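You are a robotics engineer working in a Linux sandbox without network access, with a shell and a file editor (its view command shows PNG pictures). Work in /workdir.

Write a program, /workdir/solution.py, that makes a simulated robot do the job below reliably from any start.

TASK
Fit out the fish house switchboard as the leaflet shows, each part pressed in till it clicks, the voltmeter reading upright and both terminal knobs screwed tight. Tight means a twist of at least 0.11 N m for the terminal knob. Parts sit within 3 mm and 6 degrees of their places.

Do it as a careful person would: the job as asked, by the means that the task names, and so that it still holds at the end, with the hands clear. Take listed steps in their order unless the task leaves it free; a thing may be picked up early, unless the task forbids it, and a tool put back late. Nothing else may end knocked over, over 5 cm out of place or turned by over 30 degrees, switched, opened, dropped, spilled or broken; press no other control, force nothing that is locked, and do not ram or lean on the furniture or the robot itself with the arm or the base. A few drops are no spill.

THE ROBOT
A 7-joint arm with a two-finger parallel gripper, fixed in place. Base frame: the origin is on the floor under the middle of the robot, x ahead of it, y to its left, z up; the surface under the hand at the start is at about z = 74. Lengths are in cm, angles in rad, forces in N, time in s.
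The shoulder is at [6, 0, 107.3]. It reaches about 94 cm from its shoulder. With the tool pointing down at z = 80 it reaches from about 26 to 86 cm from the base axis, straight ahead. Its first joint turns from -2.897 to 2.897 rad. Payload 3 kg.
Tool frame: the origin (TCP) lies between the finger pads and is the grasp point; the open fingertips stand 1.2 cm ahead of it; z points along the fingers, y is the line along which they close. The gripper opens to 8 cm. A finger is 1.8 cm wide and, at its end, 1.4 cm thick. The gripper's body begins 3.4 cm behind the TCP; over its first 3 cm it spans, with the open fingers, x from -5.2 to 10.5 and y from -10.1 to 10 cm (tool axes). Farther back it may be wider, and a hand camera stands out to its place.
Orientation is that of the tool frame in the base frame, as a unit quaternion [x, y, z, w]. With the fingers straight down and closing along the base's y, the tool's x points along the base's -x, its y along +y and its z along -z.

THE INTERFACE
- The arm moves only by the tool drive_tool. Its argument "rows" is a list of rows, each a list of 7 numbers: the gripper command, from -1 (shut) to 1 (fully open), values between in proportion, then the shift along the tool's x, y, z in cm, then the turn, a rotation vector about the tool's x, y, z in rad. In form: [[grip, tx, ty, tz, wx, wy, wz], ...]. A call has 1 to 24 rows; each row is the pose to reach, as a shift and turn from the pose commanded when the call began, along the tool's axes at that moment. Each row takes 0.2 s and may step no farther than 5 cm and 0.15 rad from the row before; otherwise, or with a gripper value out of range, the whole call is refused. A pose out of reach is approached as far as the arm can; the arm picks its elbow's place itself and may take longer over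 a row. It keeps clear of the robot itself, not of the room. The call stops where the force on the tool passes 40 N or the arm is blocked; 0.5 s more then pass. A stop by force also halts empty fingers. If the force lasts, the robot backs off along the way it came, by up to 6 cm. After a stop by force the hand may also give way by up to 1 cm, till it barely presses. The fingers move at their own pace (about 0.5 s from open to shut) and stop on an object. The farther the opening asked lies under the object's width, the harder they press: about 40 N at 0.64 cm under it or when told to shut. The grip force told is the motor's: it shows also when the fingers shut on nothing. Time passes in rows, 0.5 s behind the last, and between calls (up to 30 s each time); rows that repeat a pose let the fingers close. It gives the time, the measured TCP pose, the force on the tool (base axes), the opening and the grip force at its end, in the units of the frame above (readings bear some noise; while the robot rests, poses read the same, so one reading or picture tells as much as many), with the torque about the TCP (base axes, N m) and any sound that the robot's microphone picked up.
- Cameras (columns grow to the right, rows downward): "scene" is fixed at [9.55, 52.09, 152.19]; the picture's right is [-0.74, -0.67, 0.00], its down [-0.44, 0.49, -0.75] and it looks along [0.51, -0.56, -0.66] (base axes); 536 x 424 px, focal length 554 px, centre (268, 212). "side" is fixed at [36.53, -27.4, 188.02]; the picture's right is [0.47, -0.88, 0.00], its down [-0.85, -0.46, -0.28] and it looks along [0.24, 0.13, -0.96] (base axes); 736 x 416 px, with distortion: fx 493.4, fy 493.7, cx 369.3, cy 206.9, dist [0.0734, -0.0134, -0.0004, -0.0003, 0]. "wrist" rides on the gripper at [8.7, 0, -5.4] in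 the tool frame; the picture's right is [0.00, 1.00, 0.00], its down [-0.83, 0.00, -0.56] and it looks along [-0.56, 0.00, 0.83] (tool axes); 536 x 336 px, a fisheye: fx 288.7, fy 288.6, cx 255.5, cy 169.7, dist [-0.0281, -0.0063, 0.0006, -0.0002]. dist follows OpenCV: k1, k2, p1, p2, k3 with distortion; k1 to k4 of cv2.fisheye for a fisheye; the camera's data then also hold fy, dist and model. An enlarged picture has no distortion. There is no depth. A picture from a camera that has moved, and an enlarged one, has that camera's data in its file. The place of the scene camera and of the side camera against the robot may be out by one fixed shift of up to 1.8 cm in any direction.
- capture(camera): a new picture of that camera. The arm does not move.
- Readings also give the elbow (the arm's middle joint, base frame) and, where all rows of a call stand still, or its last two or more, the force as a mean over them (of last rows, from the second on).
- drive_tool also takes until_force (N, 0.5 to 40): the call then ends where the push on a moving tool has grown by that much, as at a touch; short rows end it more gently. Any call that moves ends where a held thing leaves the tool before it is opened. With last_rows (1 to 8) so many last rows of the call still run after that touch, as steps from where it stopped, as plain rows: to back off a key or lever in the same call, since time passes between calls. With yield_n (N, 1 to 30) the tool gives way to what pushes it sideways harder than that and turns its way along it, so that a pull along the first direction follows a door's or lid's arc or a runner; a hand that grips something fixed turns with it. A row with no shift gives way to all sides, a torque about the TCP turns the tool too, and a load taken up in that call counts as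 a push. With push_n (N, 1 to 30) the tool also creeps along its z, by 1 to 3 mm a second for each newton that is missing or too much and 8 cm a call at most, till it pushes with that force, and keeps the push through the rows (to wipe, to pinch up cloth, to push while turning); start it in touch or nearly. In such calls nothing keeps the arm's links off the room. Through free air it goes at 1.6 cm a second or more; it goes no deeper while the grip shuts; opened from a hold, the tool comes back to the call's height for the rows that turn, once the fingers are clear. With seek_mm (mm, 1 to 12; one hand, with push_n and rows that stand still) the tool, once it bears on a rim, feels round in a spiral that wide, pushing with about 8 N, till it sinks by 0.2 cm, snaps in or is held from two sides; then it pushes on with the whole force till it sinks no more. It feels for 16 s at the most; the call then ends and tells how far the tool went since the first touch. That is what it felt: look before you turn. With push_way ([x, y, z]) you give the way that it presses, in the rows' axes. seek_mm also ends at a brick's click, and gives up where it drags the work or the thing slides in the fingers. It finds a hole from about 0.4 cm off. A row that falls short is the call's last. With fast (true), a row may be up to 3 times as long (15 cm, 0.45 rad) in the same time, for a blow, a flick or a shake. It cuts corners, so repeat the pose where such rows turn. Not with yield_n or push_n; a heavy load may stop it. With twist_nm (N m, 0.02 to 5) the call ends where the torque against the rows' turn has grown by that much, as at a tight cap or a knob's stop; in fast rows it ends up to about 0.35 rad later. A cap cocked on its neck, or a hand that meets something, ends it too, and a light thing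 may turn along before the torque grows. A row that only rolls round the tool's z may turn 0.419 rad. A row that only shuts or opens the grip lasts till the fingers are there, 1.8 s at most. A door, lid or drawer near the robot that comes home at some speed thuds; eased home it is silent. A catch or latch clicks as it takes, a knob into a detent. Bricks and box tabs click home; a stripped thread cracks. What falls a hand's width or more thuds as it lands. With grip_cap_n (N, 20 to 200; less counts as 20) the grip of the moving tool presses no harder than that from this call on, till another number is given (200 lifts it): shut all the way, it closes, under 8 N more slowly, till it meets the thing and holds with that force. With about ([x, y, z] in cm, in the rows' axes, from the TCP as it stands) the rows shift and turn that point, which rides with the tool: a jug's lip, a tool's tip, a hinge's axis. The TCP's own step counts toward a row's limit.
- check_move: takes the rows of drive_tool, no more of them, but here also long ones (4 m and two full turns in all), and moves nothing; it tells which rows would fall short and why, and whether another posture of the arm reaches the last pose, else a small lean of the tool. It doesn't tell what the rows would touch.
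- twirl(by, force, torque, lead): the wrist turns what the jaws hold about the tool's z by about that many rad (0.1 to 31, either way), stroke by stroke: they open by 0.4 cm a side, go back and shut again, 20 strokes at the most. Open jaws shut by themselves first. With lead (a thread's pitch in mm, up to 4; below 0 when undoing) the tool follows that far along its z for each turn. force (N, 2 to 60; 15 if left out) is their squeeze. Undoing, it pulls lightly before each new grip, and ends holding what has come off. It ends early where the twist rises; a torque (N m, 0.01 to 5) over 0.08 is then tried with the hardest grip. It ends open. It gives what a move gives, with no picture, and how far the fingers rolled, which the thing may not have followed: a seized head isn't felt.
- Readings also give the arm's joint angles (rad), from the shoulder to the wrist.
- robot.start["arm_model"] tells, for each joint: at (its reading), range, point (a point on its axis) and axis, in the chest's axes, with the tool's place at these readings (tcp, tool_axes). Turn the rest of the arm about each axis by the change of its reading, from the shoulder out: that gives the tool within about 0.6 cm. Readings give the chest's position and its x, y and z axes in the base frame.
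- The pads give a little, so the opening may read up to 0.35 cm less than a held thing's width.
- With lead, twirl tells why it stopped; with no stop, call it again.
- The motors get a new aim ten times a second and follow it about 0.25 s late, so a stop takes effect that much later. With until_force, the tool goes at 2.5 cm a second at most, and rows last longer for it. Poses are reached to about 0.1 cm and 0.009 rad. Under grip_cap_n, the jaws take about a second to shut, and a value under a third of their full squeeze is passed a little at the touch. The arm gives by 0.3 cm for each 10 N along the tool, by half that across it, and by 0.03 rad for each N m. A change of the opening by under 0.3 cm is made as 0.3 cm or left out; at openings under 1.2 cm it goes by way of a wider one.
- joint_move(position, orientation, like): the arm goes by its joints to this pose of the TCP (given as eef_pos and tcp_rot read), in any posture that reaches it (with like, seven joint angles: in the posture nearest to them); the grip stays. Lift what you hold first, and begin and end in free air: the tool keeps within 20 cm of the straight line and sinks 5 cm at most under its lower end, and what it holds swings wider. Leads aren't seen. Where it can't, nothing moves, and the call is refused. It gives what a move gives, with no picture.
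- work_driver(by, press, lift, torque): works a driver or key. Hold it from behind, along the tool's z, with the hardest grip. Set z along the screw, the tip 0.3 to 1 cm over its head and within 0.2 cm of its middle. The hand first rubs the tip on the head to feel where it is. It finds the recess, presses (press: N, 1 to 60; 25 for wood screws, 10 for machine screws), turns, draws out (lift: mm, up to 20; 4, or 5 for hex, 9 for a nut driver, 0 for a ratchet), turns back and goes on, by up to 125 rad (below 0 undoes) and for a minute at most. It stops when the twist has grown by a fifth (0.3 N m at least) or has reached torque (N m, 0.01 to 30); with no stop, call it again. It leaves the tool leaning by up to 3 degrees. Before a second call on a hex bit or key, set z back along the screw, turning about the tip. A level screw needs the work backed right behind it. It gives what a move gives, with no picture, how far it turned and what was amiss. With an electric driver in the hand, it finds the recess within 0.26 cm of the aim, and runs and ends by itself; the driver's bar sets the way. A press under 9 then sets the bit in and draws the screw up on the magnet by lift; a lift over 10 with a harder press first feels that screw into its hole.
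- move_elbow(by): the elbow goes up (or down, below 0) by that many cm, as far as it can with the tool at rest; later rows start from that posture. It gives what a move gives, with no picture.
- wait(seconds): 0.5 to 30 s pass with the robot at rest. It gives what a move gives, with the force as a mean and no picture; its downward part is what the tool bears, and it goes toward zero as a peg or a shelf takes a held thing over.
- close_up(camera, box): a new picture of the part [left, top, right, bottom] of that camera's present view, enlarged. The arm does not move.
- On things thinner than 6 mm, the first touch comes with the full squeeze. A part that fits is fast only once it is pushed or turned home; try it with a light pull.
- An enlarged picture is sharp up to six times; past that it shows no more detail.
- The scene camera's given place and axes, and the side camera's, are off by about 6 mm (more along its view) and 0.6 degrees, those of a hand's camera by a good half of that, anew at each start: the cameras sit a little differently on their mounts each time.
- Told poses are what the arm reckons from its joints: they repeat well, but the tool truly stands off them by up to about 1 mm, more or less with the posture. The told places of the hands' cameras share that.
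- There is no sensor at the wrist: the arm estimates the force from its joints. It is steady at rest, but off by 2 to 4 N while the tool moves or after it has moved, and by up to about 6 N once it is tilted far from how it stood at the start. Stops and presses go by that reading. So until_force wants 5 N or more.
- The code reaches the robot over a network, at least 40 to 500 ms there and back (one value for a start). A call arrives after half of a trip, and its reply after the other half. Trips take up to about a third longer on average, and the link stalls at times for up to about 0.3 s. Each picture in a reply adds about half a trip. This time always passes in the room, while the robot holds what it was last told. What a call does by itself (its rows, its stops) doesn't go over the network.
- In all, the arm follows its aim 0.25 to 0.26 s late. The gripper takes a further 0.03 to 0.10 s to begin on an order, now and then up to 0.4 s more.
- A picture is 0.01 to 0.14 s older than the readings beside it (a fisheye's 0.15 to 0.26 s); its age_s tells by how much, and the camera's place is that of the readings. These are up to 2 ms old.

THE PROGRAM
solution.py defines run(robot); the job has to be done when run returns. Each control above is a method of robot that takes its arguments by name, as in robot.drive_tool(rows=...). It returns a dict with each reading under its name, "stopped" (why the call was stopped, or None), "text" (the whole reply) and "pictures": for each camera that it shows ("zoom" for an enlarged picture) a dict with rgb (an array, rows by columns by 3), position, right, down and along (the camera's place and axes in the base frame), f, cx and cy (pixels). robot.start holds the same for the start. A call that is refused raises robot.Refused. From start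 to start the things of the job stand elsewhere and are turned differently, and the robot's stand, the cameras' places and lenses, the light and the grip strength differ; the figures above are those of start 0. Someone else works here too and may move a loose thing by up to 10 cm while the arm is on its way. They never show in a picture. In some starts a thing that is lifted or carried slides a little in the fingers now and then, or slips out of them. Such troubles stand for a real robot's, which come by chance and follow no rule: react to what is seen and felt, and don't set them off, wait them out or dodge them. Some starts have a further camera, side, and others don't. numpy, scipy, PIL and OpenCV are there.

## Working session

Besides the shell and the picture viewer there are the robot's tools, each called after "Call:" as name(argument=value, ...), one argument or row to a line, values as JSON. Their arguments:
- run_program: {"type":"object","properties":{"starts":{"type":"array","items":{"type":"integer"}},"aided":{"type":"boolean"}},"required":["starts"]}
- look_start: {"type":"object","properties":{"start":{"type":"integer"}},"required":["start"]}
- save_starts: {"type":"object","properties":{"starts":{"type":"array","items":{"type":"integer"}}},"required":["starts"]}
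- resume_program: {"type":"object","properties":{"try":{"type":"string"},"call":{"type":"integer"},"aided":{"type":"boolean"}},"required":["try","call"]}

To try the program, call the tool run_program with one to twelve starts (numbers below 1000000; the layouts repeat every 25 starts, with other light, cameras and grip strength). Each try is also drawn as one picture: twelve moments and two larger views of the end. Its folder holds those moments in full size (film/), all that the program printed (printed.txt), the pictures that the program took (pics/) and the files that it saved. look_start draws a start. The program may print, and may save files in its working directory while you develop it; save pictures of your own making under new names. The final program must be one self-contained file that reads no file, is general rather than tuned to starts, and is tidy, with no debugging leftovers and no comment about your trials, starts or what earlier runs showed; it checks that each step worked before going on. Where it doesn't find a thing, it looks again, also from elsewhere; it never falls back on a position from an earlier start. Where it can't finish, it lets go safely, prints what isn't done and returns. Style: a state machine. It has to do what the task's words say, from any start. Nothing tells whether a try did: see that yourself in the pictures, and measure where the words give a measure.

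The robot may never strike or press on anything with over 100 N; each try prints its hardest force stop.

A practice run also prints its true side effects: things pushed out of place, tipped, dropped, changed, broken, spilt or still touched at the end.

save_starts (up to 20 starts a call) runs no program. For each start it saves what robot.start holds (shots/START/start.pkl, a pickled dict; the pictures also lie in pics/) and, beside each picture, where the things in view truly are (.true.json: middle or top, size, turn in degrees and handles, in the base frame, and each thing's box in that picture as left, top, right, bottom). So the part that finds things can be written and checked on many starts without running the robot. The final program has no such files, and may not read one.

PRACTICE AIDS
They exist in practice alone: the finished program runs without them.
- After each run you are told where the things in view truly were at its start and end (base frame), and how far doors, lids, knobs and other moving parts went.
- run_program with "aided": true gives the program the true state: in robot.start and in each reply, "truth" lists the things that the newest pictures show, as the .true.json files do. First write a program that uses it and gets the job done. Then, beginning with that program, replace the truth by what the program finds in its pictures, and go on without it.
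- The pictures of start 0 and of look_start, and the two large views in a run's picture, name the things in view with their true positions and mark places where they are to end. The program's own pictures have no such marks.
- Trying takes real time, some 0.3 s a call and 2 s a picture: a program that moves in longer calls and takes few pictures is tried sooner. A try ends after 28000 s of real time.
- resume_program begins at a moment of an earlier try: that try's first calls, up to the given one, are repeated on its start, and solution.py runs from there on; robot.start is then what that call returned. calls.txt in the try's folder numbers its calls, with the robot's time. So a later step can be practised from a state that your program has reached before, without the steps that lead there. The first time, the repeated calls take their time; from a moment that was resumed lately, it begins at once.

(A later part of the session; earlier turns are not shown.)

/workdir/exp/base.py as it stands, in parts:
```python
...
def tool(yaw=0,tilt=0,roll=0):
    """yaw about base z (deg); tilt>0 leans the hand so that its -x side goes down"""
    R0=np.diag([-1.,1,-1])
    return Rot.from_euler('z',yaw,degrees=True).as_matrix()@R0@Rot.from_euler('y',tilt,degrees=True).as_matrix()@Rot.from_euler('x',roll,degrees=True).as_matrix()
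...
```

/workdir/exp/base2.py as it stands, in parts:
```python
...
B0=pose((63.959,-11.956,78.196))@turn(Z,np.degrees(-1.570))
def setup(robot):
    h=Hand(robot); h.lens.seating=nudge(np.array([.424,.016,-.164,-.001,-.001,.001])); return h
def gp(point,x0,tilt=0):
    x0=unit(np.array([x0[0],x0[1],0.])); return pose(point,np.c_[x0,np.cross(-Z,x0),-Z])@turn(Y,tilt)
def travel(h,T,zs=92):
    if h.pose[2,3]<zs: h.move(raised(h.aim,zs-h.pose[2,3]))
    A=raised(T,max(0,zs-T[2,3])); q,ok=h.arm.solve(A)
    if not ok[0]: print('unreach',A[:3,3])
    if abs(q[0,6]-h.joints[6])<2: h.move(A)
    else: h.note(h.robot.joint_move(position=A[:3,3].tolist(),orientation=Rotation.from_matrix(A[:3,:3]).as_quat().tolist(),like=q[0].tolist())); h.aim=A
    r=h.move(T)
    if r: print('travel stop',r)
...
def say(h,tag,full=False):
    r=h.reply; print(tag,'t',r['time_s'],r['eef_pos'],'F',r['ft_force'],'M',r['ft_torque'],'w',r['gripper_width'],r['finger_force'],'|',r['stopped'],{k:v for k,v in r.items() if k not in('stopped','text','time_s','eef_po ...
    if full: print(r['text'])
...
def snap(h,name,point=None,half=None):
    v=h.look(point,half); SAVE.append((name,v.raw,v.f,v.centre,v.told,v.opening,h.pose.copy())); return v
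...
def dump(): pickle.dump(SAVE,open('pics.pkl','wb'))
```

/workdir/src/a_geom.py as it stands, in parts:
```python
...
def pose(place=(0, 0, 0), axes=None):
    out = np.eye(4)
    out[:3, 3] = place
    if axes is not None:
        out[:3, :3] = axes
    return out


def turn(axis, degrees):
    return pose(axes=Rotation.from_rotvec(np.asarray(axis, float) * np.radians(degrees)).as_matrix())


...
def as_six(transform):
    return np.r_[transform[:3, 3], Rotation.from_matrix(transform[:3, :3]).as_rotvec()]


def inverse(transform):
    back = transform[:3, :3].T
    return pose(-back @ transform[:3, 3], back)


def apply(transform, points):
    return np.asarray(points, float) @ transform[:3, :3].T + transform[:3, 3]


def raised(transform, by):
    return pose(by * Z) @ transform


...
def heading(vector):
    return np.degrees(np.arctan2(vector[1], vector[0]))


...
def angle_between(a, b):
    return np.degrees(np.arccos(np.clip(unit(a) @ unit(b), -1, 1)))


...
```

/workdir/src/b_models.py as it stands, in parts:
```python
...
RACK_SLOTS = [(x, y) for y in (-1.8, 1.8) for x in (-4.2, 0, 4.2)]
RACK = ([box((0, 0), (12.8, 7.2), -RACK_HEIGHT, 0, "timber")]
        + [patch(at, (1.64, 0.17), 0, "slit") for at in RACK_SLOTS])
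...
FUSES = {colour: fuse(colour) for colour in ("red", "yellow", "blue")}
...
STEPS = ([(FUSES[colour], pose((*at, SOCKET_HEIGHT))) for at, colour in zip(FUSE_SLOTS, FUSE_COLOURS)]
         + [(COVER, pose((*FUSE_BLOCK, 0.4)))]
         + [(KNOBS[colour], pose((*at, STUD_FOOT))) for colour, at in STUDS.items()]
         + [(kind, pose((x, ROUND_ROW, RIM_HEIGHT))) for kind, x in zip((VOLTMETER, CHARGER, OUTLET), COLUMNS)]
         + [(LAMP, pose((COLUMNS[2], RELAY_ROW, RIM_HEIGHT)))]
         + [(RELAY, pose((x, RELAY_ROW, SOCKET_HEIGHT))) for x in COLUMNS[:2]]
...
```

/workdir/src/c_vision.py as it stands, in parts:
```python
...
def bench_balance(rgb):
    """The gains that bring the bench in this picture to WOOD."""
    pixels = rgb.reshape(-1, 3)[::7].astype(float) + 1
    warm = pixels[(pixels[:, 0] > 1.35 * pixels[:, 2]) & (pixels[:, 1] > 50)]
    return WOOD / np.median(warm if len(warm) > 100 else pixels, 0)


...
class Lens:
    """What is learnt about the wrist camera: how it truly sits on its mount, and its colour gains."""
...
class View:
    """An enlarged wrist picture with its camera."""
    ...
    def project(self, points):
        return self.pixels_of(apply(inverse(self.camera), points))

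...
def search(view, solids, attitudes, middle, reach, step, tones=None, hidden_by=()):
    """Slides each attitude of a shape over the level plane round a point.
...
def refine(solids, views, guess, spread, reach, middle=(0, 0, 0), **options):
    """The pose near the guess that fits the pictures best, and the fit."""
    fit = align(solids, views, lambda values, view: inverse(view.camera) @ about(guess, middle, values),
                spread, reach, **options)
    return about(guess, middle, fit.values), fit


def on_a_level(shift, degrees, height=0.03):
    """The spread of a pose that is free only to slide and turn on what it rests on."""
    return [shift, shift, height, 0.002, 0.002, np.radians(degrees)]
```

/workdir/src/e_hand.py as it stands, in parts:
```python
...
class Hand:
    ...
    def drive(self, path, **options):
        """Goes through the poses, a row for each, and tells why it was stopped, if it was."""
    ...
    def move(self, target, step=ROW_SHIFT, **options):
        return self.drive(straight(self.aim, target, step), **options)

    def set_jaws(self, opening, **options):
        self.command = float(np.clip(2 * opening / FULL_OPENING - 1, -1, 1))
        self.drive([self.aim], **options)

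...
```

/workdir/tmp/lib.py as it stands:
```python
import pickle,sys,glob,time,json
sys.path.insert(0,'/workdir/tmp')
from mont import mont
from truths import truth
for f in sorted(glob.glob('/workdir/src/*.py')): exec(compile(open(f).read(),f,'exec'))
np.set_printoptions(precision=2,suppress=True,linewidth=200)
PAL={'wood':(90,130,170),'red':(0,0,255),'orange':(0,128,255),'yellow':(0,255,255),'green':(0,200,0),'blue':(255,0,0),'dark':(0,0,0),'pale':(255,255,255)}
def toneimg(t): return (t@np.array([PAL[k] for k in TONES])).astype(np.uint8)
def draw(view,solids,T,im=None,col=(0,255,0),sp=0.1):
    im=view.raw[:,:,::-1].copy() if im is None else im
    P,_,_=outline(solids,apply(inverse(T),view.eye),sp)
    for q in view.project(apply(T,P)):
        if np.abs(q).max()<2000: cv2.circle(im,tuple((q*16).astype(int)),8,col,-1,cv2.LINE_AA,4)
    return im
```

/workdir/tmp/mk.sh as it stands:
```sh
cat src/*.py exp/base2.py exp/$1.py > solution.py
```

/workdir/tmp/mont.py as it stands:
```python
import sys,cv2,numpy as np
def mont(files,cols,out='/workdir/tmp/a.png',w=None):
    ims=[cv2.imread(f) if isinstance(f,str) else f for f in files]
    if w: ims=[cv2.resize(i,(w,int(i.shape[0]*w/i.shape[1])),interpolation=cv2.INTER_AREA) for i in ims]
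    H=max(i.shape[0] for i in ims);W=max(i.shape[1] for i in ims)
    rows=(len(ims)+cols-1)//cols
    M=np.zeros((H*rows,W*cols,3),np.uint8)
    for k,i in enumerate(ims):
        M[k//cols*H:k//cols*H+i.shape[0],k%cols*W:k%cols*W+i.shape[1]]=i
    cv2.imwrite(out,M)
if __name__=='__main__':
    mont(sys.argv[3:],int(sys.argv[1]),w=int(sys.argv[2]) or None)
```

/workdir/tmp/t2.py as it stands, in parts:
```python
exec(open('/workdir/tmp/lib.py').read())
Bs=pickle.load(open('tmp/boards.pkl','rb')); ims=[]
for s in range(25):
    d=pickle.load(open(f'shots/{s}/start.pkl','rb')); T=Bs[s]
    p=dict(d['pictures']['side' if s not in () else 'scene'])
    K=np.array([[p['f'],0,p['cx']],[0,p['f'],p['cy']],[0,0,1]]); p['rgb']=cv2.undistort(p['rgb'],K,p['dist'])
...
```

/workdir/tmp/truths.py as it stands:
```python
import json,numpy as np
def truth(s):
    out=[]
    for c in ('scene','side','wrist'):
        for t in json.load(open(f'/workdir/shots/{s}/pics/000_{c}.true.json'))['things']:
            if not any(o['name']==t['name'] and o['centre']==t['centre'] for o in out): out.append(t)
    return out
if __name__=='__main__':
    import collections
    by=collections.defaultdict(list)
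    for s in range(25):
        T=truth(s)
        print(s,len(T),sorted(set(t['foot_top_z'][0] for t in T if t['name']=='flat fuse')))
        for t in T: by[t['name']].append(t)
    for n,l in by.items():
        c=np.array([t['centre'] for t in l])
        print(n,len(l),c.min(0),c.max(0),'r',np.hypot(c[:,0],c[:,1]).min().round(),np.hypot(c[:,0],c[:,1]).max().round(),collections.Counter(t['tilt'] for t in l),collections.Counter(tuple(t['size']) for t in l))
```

View /workdir/tmp/a.png

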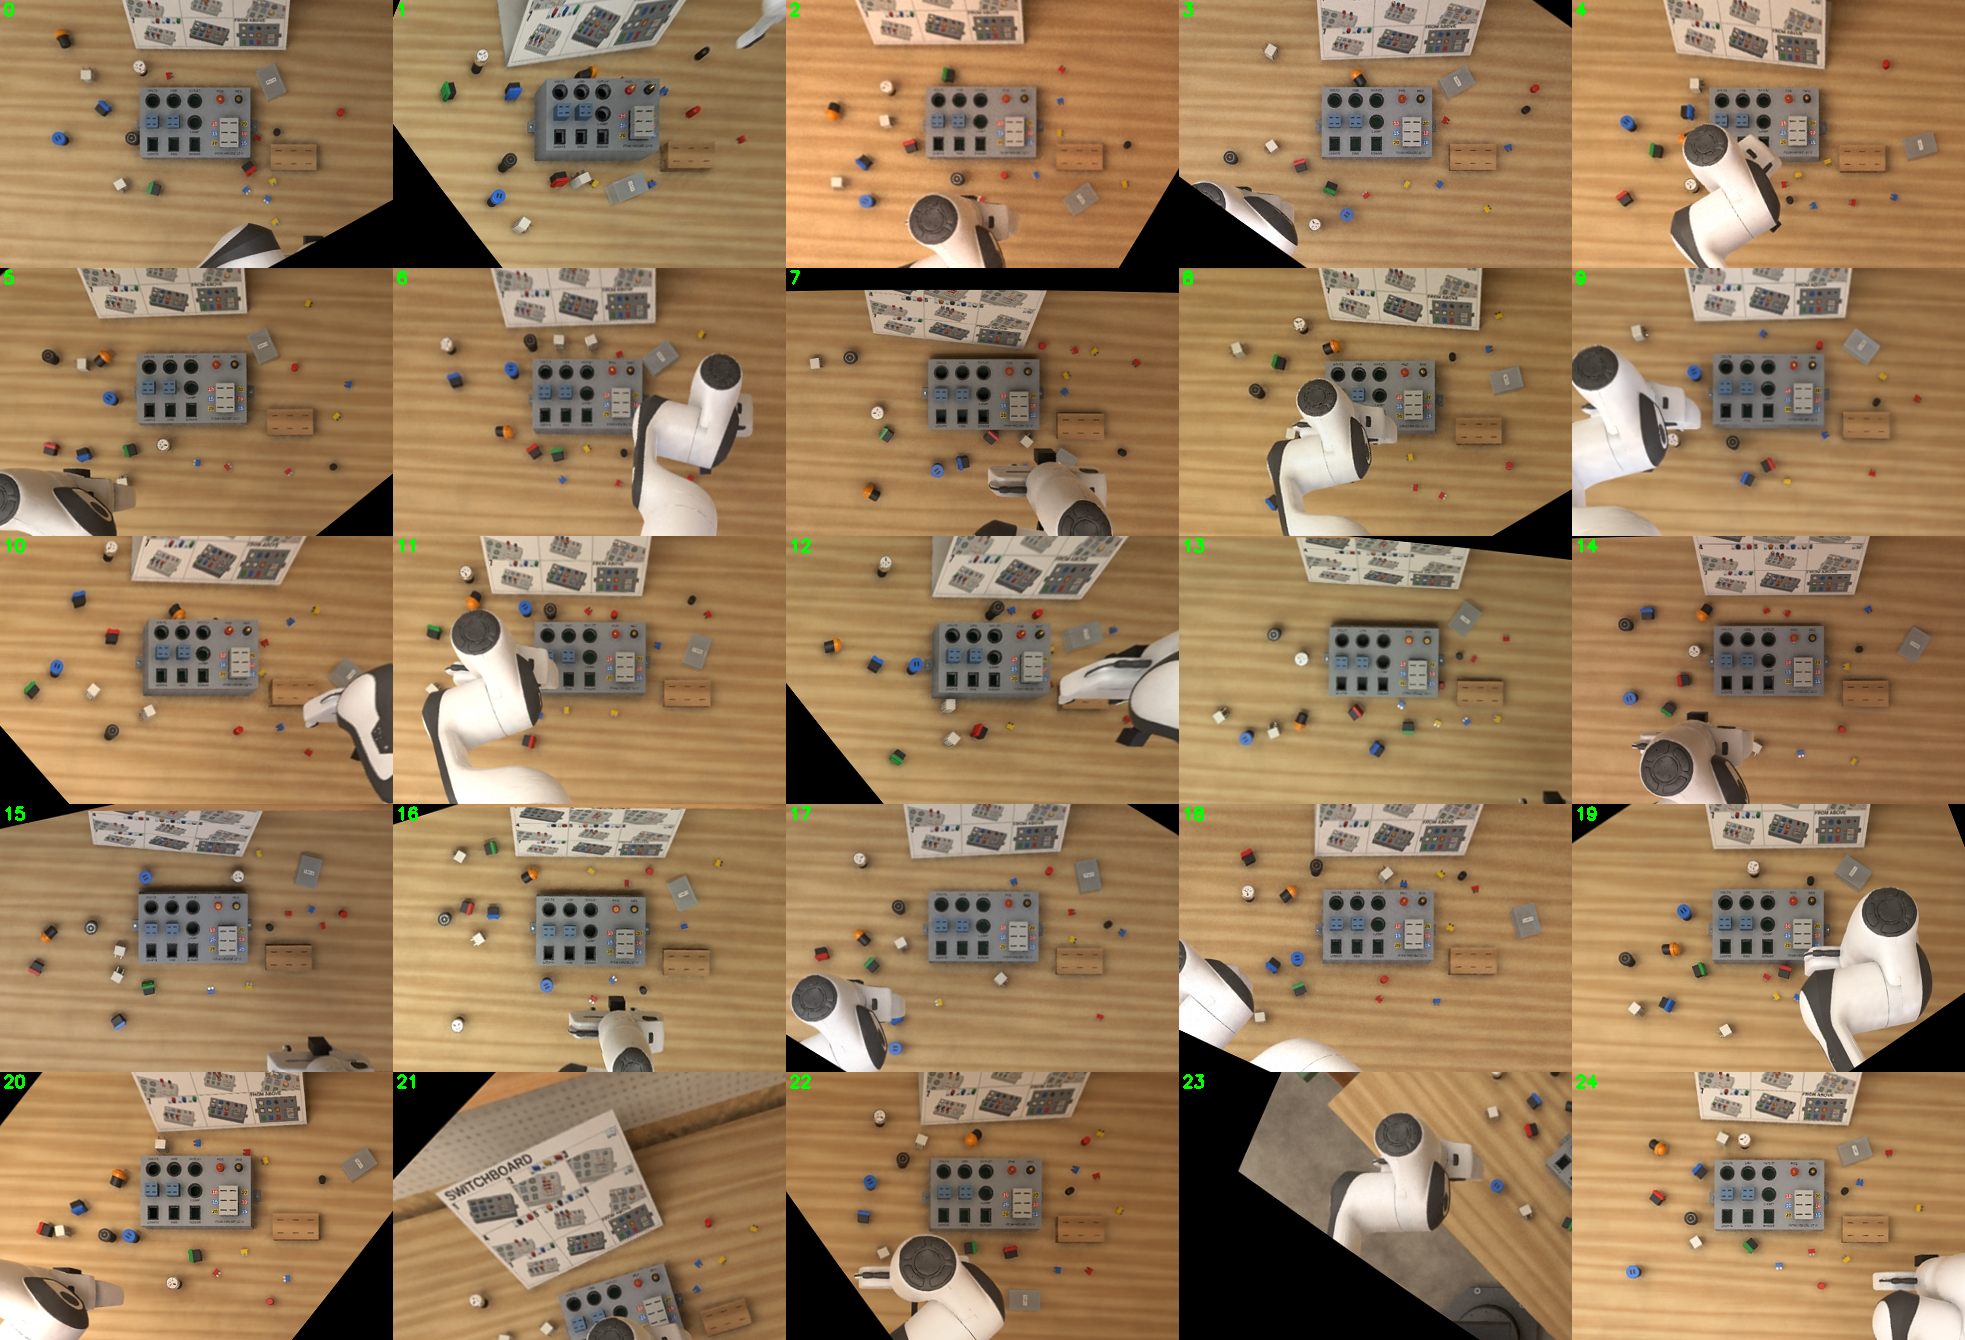

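```bash
cd /workdir
cat >> exp/base2.py <<'EOF'
def fit_at(h,kind,rests,p,yaws=range(0,360,10),z=74,half=3,v=None):
    v=v or snap(h,'pre',(*p,z+kind.rests[rests[0]][2,3]*0+1),half); out=[]
    for rest in rests:
        ms=search(v,kind.solids,[pose((0,0,z))@turn(Z,a)@kind.rests[rest] for a in yaws],np.array([*p,z+0.6*apply(kind.rests[rest],kind.points)[:,2].max()]),1,0.05)
        sc=np.array([m.score for m in ms]); pk=[i for i in np.argsort(-sc) if sc[i]>=sc[i-1] and sc[i]>=sc[(i+1)%len(sc)]][:4]
        for i in pk:
            P,f=refine(kind.solids,[v],ms[i].pose,on_a_level(.3,10),.15,middle=kind.middle); out.append((f.support,rest,ms[i].share,P))
    out.sort(key=lambda o:-o[0]); print(kind.name,[(round(float(o[0]),2),o[1],round(float(o[2]),2)) for o in out],apply(out[0][3],kind.middle))
    return out[0][3]
def held(h,kind,inh):
    v=snap(h,'held',apply(h.aim@inh,kind.middle),kind.radius*1.15)
    P2,f=refine(kind.solids,[v],v.tool@inh,[.1,.1,.1,.05,.05,.05],.12,middle=kind.middle,spacing=.05); d=as_six(inverse(v.tool@inh)@P2); print('inhand',d[:3]*10,np.degrees(d[3:]),f.support,f.doubt*[10,10,10,57,57,57])
    return inverse(v.tool)@P2
def press(h,T,step=.15,n=24,limit=36):
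    for i in range(n):
        h.move(raised(h.aim,-step))
        last=h.force[2]>limit or 'heard' in h.reply or h.reply['stopped']
        if last or i%3==0: say(h,'aim %.2f is %.2f'%(h.aim[2,3]-T[2,3],h.pose[2,3]-T[2,3]))
        if last: break
EOF
cat > exp/e8.py <<'EOF'
def run(robot):
    h=setup(robot)
    G=gp((49.2,-38.5,89.6),-X,34); travel(h,G)
    v=snap(h,'rack',(54,-38.5,75.8),9); h.lens.gains=bench_balance(v.raw)
    R,f=refine(RACK,[v],B0@pose((27,-9,-2.4)),on_a_level(.3,3),.3); print('rack',(inverse(B0)@R)[:3,3],heading(R[:3,0]),f.support,f.doubt)
    for kind,p,k in ((FUSES['yellow'],(36.9,-34.1),1),(FUSES['blue'],(43.3,-31.7),2)):
        h.set_jaws(3.2); travel(h,gp((*p,80),-X,10))
        P=fit_at(h,kind,[1],p)
        def grasp(P):
            A=apply(P,(0,0,0.85)); A[2]=74.0
            return A,gp(A,-P[:3,2],50)@pose((0.9,0,-1.2))
        A,G=grasp(P)
        travel(h,raised(G,3)); v=snap(h,'over',A,2)
        P,f=refine(kind.solids,[v],P,on_a_level(.3,10),.15,middle=kind.middle);print(apply(P,kind.middle),heading(P[:3,0]),f.support,f.doubt)
        A,G=grasp(P)
        h.move(raised(G,0.05),step=.7); say(h,'G'); v=snap(h,'at',A,1.6)
        h.set_jaws(0); say(h,'shut'); inh=inverse(v.tool)@P
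        h.move(raised(h.aim,5)); say(h,'up'); inh2=held(h,kind,inh)
        S=R@pose((*RACK_SLOTS[1],0))
        opts=[S@turn(Z,a)@inverse(inh) for a in (0,180)]
        T=min(opts,key=lambda t:angle_between(t[:3,0]*[1,1,0],-X))
        travel(h,raised(T,2)); say(h,'over'); v=snap(h,'slot',apply(h.aim@inh,(0,0,0)),2); print('tool err',as_six(inverse(h.aim)@v.tool)*10)
        if k==2:
            h.move(raised(T,0.8)@pose((0,0,0))); h.move(pose((.15,0,0))@h.aim)
            way=(inverse(h.aim)[:3,:3]@-Z).tolist()
            h.drive([h.aim]*4,push_n=8,seek_mm=4,push_way=way); say(h,'seek %.2f'%(h.pose[2,3]-T[2,3]),True); h.aim=h.pose
        else:
            h.move(raised(T,0.8)); press(h,T,.1,9,4)
        snap(h,'in',S[:3,3],2)
        h.move(raised(h.pose,0.03)); h.set_jaws(3.2); snap(h,'rel',S[:3,3],2); h.move(h.aim@pose((0,0,-4)))
        G=gp(apply(S,(0,0,1.4)),R[:3,0]*np.sign(-R[1,0])); h.set_jaws(1.8); travel(h,raised(G,3)); v=snap(h,'stand',S[:3,3],2)
        P,f=refine(kind.solids,[v],S,[.1,.1,.1,.1,.03,.05],.15);d=as_six(inverse(S)@P);print(d[:3]*10,np.degrees(d[3:]),f.support,f.doubt)
        h.move(G); h.set_jaws(0); say(h,'shut'); inh=inverse(G)@S; h.move(raised(G,4)); inh2=held(h,kind,inh)
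        S=B0@STEPS[k][1]
        T=min([S@turn(Z,a)@inverse(inh2) for a in (0,180)],key=lambda t:angle_between(t[:3,0],G[:3,0]))
        travel(h,raised(T,1.2)); snap(h,'overslot',S[:3,3],2); h.move(raised(T,.7)); press(h,T)
        h.move(T); h.set_jaws(1.5); h.move(raised(T,4)); snap(h,'after',S[:3,3],3)
    dump()
EOF
sh tmp/mk.sh e8
```

```text
(no output)
```

Call:
run_program(
  starts=[0],
)

```text
start 0: the program ran to its end; ended at 145 s after 122 calls; force stops 2, the hardest at 42 N; side effects: none; picture: runs/013_start0/film.png
truly, at the start (base frame, cm): flat fuse middle [78.1, -4.2, 74.2], turned -166.0 degrees; flat fuse middle [48.3, -33.3, 74.2], turned 114.0 degrees; flat fuse middle [45.8, -25.9, 74.2], turned 135.0 degrees; flat fuse middle [60.9, -29.1, 74.2], turned -113.0 degrees; flat fuse middle [36.9, -34.1, 74.2], turned 130.0 degrees; flat fuse middle [43.3, -31.7, 74.2], turned 55.0 degrees; fuse cover middle [75.9, -32.7, 75.2], turned -67.0 degrees; cube relay middle [46.9, 8.7, 75.4], turned -149.0 degrees; cube relay middle [78.0, 18.3, 75.4], turned 0.0 degrees; rocker switch middle [46.2, -0.1, 75.2], turned -107.0 degrees; rocker switch middle [68.6, 14.0, 75.2], turned 137.0 degrees; rocker switch middle [51.8, -26.7, 75.2], turned 37.0 degrees; voltmeter middle [79.3, 3.4, 75.8], turned 41.0 degrees; usb charger middle [59.8, 25.5, 75.8], turned -153.0 degrees; power outlet middle [59.8, 5.4, 75.8], turned -8.0 degrees; dome lamp middle [87.9, 25.1, 75.7], turned -157.0 degrees
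truly, at the end (base frame, cm): flat fuse middle [78.1, -4.2, 74.2], turned -166.0 degrees; flat fuse middle [48.3, -33.3, 74.2], turned 114.0 degrees; flat fuse middle [45.8, -25.9, 74.2], turned 135.0 degrees; flat fuse middle [60.9, -29.1, 74.2], turned -113.0 degrees; flat fuse middle [63.6, -22.6, 79.9], turned 90.0 degrees; flat fuse middle [48.1, -37.9, 74.2], turned 114.0 degrees; fuse cover middle [75.9, -32.7, 75.2], turned -67.0 degrees; cube relay middle [46.9, 8.7, 75.4], turned -149.0 degrees; cube relay middle [78.0, 18.3, 75.4], turned 0.0 degrees; rocker switch middle [46.2, -0.1, 75.2], turned -107.0 degrees; rocker switch middle [68.6, 14.0, 75.2], turned 137.0 degrees; rocker switch middle [51.8, -26.7, 75.2], turned 37.0 degrees; voltmeter middle [79.3, 3.4, 75.8], turned 41.0 degrees; usb charger middle [59.8, 25.5, 75.8], turned -153.0 degrees; power outlet middle [59.8, 5.4, 75.8], turned -8.0 degrees; dome lamp middle [87.9, 25.1, 75.7], turned -157.0 degrees
0.52, 0.13] w 3.2 0.1 | None {}
shut t 80.1 [43.99, -32.27, 75.76] F [-3.3, 0.7, 4.4] M [0.01, -0.16, -0.04] w 1.77 39.7 | None {'mean force': [-4.1, 1.34, 8.66]}
up t 81.2 [43.96, -32.2, 80.49] F [-2.7, -0.3, -1.0] M [0.17, 0.3, -0.28] w 1.77 39.8 | None {}
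inhand [-0.14  0.09  0.24] [-0.31 -0.44  0.02] 0.9938353 [0.15 0.18 0.86 2.66 2.53 1.14]
over t 87.9 [51.79, -38.79, 79.08] F [1.5, -0.4, -0.4] M [0.04, -0.12, -0.06] w 0.0 31.1 | None {}
tool err [-0.46  1.23  0.23 -0.02  0.01 -0.01]
seek 0.22 t 108.3 [51.92, -38.68, 77.3] F [-6.3, 3.1, 17.2] M [0.22, -0.25, 0.01] w 0.0 30.9 | None {'mean force': [0.8, 1.08, 7.62], 'the tool went since the first touch': [0.06, 0.2, 0.0]}
time_s: 108.3
eef_pos: [51.92, -38.68, 77.3]
tcp_rot: [-0.005, 0.939, 0.001, 0.344]
ft_force: [-6.3, 3.1, 17.2]
mean force: [0.8, 1.08, 7.62]
ft_torque: [0.22, -0.25, 0.01]
gripper_width: 0.0
finger_force: 30.9
joint angles: [-1.628, 0.972, 0.897, 2.211, 0.447, -0.171, -1.602]
elbow: [10.78, -29.29, 120.9]
joints allow a turn about the tool's z of: [4.538, -3.665]
the tool went since the first touch: [0.06, 0.2, 0.0]
chest position: [-0.03, 0.01, 107.3]
chest axes: [[1.0, 0.0, 0.0003], [0.0, 1.0, -0.0001], [-0.0003, 0.0001, 1.0]]
stops so far: 1, the hardest at 40 N
[ 0.04 -0.22 -0.06] [ 0.32  0.33 -0.02] 0.17433512 [0.05 0.1  0.1  0.1  0.03 0.04]
shut t 121.6 [53.27, -38.89, 77.02] F [0.1, -0.2, 5.7] M [0.12, 0.15, 0.07] w 0.0 30.8 | None {'mean force': [-0.06, -0.29, 5.52]}
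inhand [0. 0. 0.] [0. 0. 0.] 0.0 [1.   1.   1.   2.85 2.85 2.85]
aim 0.55 is 0.25 t 129.1 [61.18, -20.04, 81.25] F [1.4, -0.1, -0.1] M [0.16, 0.17, -0.04] w 0.0 30.8 | None {}
aim 0.10 is -0.16 t 131.8 [61.17, -20.05, 80.84] F [1.7, 0.1, 0.4] M [0.09, 0.14, -0.05] w 0.0 30.8 | None {}
aim -0.35 is -0.17 t 134.4 [61.17, -20.04, 80.83] F [-2.5, 1.1, 11.9] M [0.1, 0.23, -0.08] w 0.0 31.1 | None {}
aim -0.80 is -0.17 t 137.1 [61.17, -20.04, 80.83] F [-6.1, 2.2, 21.4] M [0.11, 0.3, -0.08] w 0.0 30.9 | None {}
aim -1.25 is -0.17 t 139.7 [61.17, -20.04, 80.83] F [-10.2, 3.3, 32.9] M [0.18, 0.37, -0.09] w 0.0 30.6 | None {}
aim -0.17 is -0.17 t 141.6 [61.23, -20.08, 80.83] F [-0.2, 0.1, 3.8] M [0.12, 0.25, 0.13] w 0.0 0.1 | stopped in row 1: the force on the tool passed its limit at 42 N (the readings are from after the stop); the commanded pose is now the measured one {'stopped in row 1': 'the force on the tool passed its limit at 42 N (the readings are from after the stop); the commanded pose is now the measured one'}
```

```bash
cd /workdir; cut -c1-330 runs/013_start0/printed.txt;python3 tmp/mont.py 8 240 runs/013_start0/pics/*zoom*.png
```

```text
rack [26.93 -8.99 -2.42] -90.02199340992809 0.95235944 [0.01 0.01 0.02 0.   0.   0.  ]
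yellow fuse [(0.97, 1, 0.65), (0.56, 1, 0.67)] [ 36.86 -34.05  74.24]
[ 36.79 -34.02  74.24] 129.81579983822175 0.99253124 [0.01 0.01 0.03 0.   0.   0.01]
G t 15.4 [37.47, -33.48, 75.54] F [0.6, 0.1, 0.2] M [-0.18, 0.12, 0.1] w 3.2 0.0 | None {}
shut t 16.7 [37.45, -33.47, 75.5] F [0.4, 0.3, 0.2] M [-0.17, 0.16, 0.12] w 1.8 39.7 | None {'mean force': [0.37, 0.26, 0.19]}
up t 17.9 [37.42, -33.47, 80.49] F [0.6, 0.2, -0.7] M [-0.24, 0.26, -0.07] w 1.8 40.1 | None {}
inhand [ 0.01  0.1  -0.03] [-0.14  1.11 -0.04] 1.0 [0.16 0.17 0.86 2.63 2.53 1.13]
over t 24.1 [51.95, -38.9, 78.91] F [-0.2, 0.5, 0.2] M [0.19, -0.16, 0.03] w 1.84 40.1 | None {}
tool err [ 0.73 -0.29 -0.15 -0.    0.   -0.01]
aim 0.70 is 0.67 t 26.2 [51.93, -38.85, 77.61] F [1.1, 0.3, 0.1] M [0.12, -0.08, -0.02] w 1.84 40.0 | None {}
aim 0.40 is 0.39 t 28.8 [51.93, -38.86, 77.33] F [1.4, 0.3, -0.1] M [0.14, -0.03, -0.06] w 1.84 40.1 | None {}
aim 0.20 is 0.38 t 30.6 [51.9, -38.85, 77.32] F [1.5, 0.7, 4.8] M [0.26, -0.11, -0.01] w 1.84 40.0 | None {}
[ 0.13 -0.99 -0.01] [0.19 0.63 0.29] 0.9222109 [0.02 0.07 0.07 0.08 0.02 0.02]
shut t 43.4 [53.17, -38.94, 77.18] F [1.5, -0.3, 0.1] M [0.07, 0.1, 0.05] w 0.41 40.4 | None {'mean force': [1.46, -0.34, 0.06]}
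inhand [-0.26 -0.12  0.33] [-0.29 -0.06  0.06] 0.9230769 [0.52 0.81 0.74 2.75 2.64 2.69]
aim 0.55 is 0.65 t 51.0 [63.63, -22.62, 81.61] F [0.0, -0.2, 3.0] M [0.2, -0.07, -0.03] w 0.41 39.7 | None {}
aim 0.10 is 0.53 t 53.6 [63.62, -22.62, 81.49] F [-0.3, -0.4, 8.9] M [0.09, 0.0, 0.1] w 0.41 40.0 | None {}
aim -0.35 is 0.39 t 56.3 [63.62, -22.61, 81.35] F [-2.8, 0.7, 15.1] M [0.15, 0.04, 0.1] w 0.41 39.7 | None {}
aim -0.80 is 0.38 t 58.9 [63.62, -22.61, 81.34] F [-7.1, 2.5, 25.8] M [0.11, 0.11, 0.09] w 0.41 39.9 | None {}
aim -0.03 is -0.03 t 60.9 [63.62, -22.61, 80.93] F [2.1, 0.0, -0.2] M [0.04, 0.13, 0.14] w 0.41 40.1 | stopped in row 1: the force on the tool passed its limit at 40 N (the readings are from after the stop); the commanded pose is now the measured one {'heard': 'snap', 'stopped in row 1': 'the force on the tool passed its limit a
blue fuse [(0.95, 1, 0.65), (0.56, 1, 0.61), (0.31, 1, 0.43)] [ 43.23 -31.71  74.24]
[ 43.22 -31.7   74.24] 54.59510993810405 0.99833995 [0.01 0.01 0.03 0.   0.   0.01]
G t 78.8 [44.01, -32.27, 75.76] F [-4.5, 1.8, 9.7] M [-0.19, -0.52, 0.13] w 3.2 0.1 | None {}
shut t 80.1 [43.99, -32.27, 75.76] F [-3.3, 0.7, 4.4] M [0.01, -0.16, -0.04] w 1.77 39.7 | None {'mean force': [-4.1, 1.34, 8.66]}
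up t 81.2 [43.96, -32.2, 80.49] F [-2.7, -0.3, -1.0] M [0.17, 0.3, -0.28] w 1.77 39.8 | None {}
inhand [-0.14  0.09  0.24] [-0.31 -0.44  0.02] 0.9938353 [0.15 0.18 0.86 2.66 2.53 1.14]
over t 87.9 [51.79, -38.79, 79.08] F [1.5, -0.4, -0.4] M [0.04, -0.12, -0.06] w 0.0 31.1 | None {}
tool err [-0.46  1.23  0.23 -0.02  0.01 -0.01]
seek 0.22 t 108.3 [51.92, -38.68, 77.3] F [-6.3, 3.1, 17.2] M [0.22, -0.25, 0.01] w 0.0 30.9 | None {'mean force': [0.8, 1.08, 7.62], 'the tool went since the first touch': [0.06, 0.2, 0.0]}
time_s: 108.3
eef_pos: [51.92, -38.68, 77.3]
tcp_rot: [-0.005, 0.939, 0.001, 0.344]
ft_force: [-6.3, 3.1, 17.2]
mean force: [0.8, 1.08, 7.62]
ft_torque: [0.22, -0.25, 0.01]
gripper_width: 0.0
finger_force: 30.9
joint angles: [-1.628, 0.972, 0.897, 2.211, 0.447, -0.171, -1.602]
elbow: [10.78, -29.29, 120.9]
joints allow a turn about the tool's z of: [4.538, -3.665]
the tool went since the first touch: [0.06, 0.2, 0.0]
chest position: [-0.03, 0.01, 107.3]
chest axes: [[1.0, 0.0, 0.0003], [0.0, 1.0, -0.0001], [-0.0003, 0.0001, 1.0]]
stops so far: 1, the hardest at 40 N
[ 0.04 -0.22 -0.06] [ 0.32  0.33 -0.02] 0.17433512 [0.05 0.1  0.1  0.1  0.03 0.04]
shut t 121.6 [53.27, -38.89, 77.02] F [0.1, -0.2, 5.7] M [0.12, 0.15, 0.07] w 0.0 30.8 | None {'mean force': [-0.06, -0.29, 5.52]}
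inhand [0. 0. 0.] [0. 0. 0.] 0.0 [1.   1.   1.   2.85 2.85 2.85]
aim 0.55 is 0.25 t 129.1 [61.18, -20.04, 81.25] F [1.4, -0.1, -0.1] M [0.16, 0.17, -0.04] w 0.0 30.8 | None {}
aim 0.10 is -0.16 t 131.8 [61.17, -20.05, 80.84] F [1.7, 0.1, 0.4] M [0.09, 0.14, -0.05] w 0.0 30.8 | None {}
aim -0.35 is -0.17 t 134.4 [61.17, -20.04, 80.83] F [-2.5, 1.1, 11.9] M [0.1, 0.23, -0.08] w 0.0 31.1 | None {}
aim -0.80 is -0.17 t 137.1 [61.17, -20.04, 80.83] F [-6.1, 2.2, 21.4] M [0.11, 0.3, -0.08] w 0.0 30.9 | None {}
aim -1.25 is -0.17 t 139.7 [61.17, -20.04, 80.83] F [-10.2, 3.3, 32.9] M [0.18, 0.37, -0.09] w 0.0 30.6 | None {}
aim -0.17 is -0.17 t 141.6 [61.23, -20.08, 80.83] F [-0.2, 0.1, 3.8] M [0.12, 0.25, 0.13] w 0.0 0.1 | stopped in row 1: the force on the tool passed its limit at 42 N (the readings are from after the stop); the commanded pose is now the measured one {'stopped in row 1': 'the force on the tool passed its limit at 42 N (the readin
```

View /workdir/tmp/a.png

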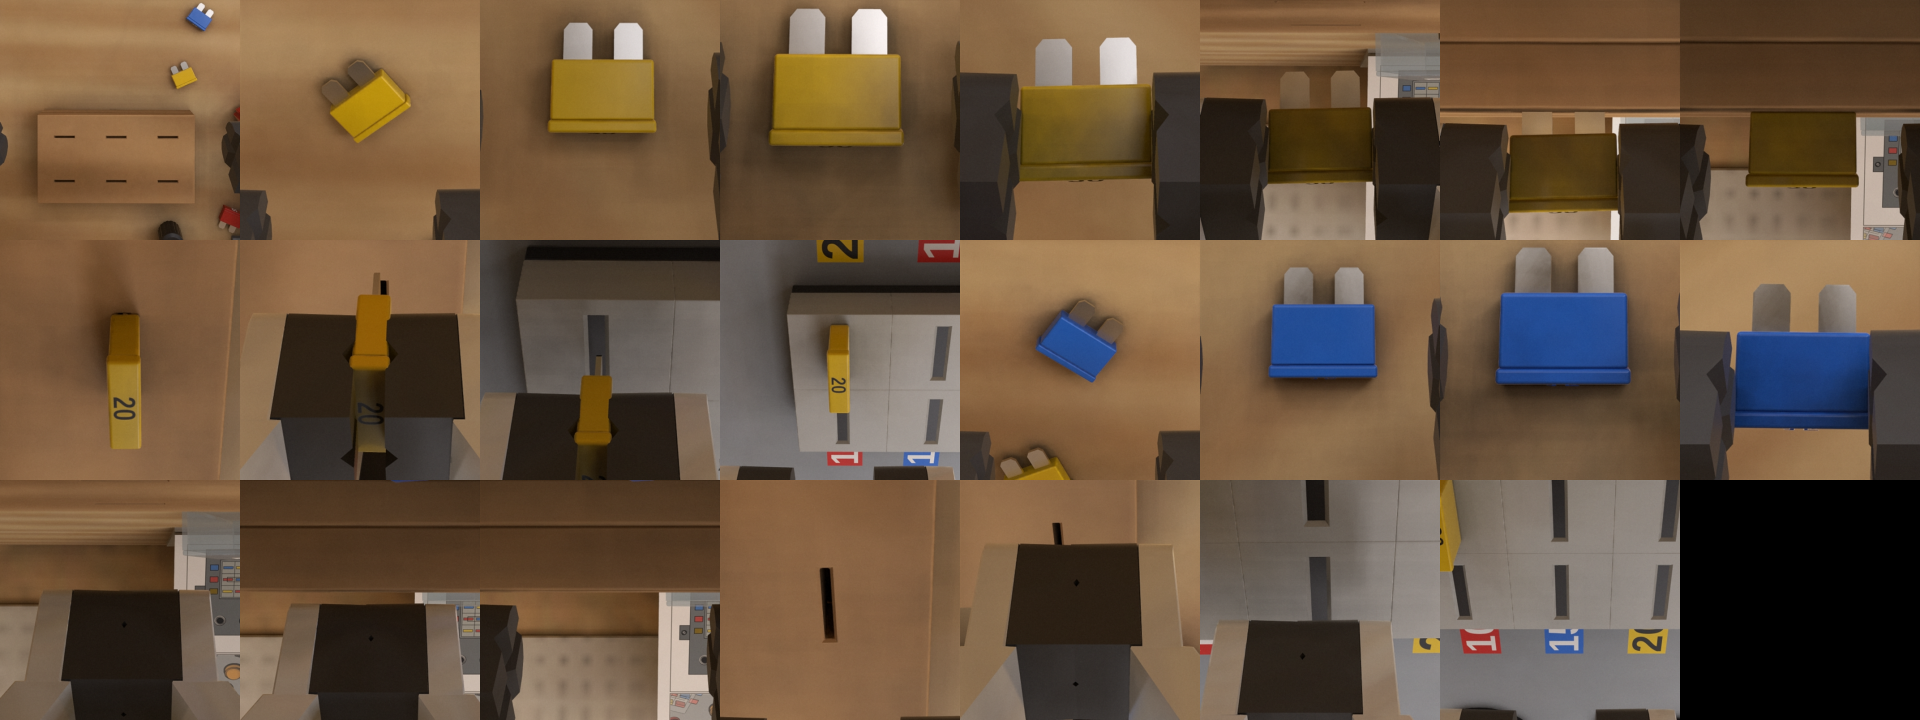

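```bash
cd /workdir
cat > tmp/t3.py <<'EOF'
exec(open('/workdir/tmp/lib.py').read())
Bs=pickle.load(open('tmp/boards.pkl','rb')); ims=[]
for s in range(25):
    if s in(21,23): continue
    d=pickle.load(open(f'shots/{s}/start.pkl','rb')); T=Bs[s]; out=None
    for c in('scene','side'):
        p=dict(d['pictures'][c])
        if 'dist' in p:
            K=np.array([[p['f'],0,p['cx']],[0,p['f'],p['cy']],[0,0,1]]); p['rgb']=cv2.undistort(p['rgb'],K,p['dist'])
        v=View(p,Lens(),8)
        xs,ys=np.meshgrid(np.arange(-95,95,.5),np.arange(65,-65,-.5))
        w=v.project(apply(T,np.stack([xs,ys,xs*0-4.2],-1))).astype(np.float32)
        im=cv2.remap(p['rgb'][:,:,::-1],w,None,cv2.INTER_LINEAR)
        out=im if out is None else np.where(im.sum(2,keepdims=True)>0,im,out)
    im=np.ascontiguousarray(out)
    for x in(-60,60): cv2.line(im,(int((x+95)*2),0),(int((x+95)*2),260),(0,255,0),1)
    for y in(-40,40): cv2.line(im,(0,int((65-y)*2)),(380,int((65-y)*2)),(0,255,0),1)
    b=apply(inverse(T),(0,0,0)); cv2.circle(im,(int((b[0]+95)*2),int((65-b[1])*2)),12,(0,0,255),2)
    cv2.putText(im,str(s),(3,15),0,.55,(0,255,0),2); ims.append(im)
mont(ims,5)
for s in range(25):
    for t in truth(s):
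        r=np.hypot(t['centre'][0]-6,t['centre'][1])
        if r>83: print(s,t['name'],round(r,1),t['yaw'],round(np.degrees(np.arctan2(t['centre'][1],t['centre'][0]-6))),apply(inverse(Bs[s]),t['centre'])[:2].round())
EOF
python3 tmp/t3.py
```

```text
0 dome lamp 85.7 -157.0 17 [-36.  25.]
1 voltmeter 84.2 154.0 28 [-32.  14.]
2 voltmeter 85.0 -150.0 31 [-27.   9.]
2 dome lamp 89.2 -11.0 42 [-43.   2.]
3 cube relay 89.4 59.0 29 [-29.  21.]
5 flat fuse 83.9 159.0 -10 [32. 27.]
5 power outlet 88.6 51.0 41 [-40.  11.]
6 voltmeter 85.9 42.0 33 [-40.  13.]
8 flat fuse 85.4 -71.0 -17 [34. 24.]
8 cube relay 86.7 107.0 34 [-39.  14.]
8 voltmeter 83.9 150.0 21 [-21.  20.]
10 flat fuse 86.1 -25.0 -32 [33. 14.]
10 voltmeter 88.9 -149.0 8 [-25.  30.]
11 voltmeter 87.3 -79.0 21 [-32.  23.]
12 voltmeter 88.5 91.0 18 [-30.  26.]
14 rocker switch 85.3 -179.0 33 [-33.  12.]
14 power outlet 85.9 -16.0 38 [-38.   9.]
15 flat fuse 83.3 12.0 3 [18. 21.]
15 rocker switch 84.1 -28.0 52 [-45. -11.]
15 usb charger 85.0 117.0 25 [-14.  15.]
15 dome lamp 87.7 -46.0 46 [-41.  -1.]
16 flat fuse 85.8 162.0 -27 [36. 20.]
16 cube relay 85.8 59.0 24 [-37.  22.]
16 rocker switch 84.5 106.0 18 [-28.  24.]
17 fuse cover 83.7 101.0 -30 [30. 14.]
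18 rocker switch 85.0 -152.0 24 [-36.  18.]
19 voltmeter 85.3 23.0 22 [-5. 15.]
19 usb charger 84.3 -140.0 37 [-24.   3.]
19 power outlet 86.0 -151.0 51 [-40. -10.]
20 cube relay 83.8 -3.0 23 [-9. 13.]
20 rocker switch 84.6 -111.0 51 [-42. -11.]
21 voltmeter 85.6 -133.0 32 [-30. -30.]
22 voltmeter 87.4 -41.0 25 [-29.  20.]
23 flat fuse 84.7 -159.0 -67 [104. -15.]
23 power outlet 86.2 121.0 -17 [51. 36.]
24 cube relay 83.7 -27.0 18 [-13.  19.]
24 dome lamp 88.5 54.0 30 [-31.  16.]
```

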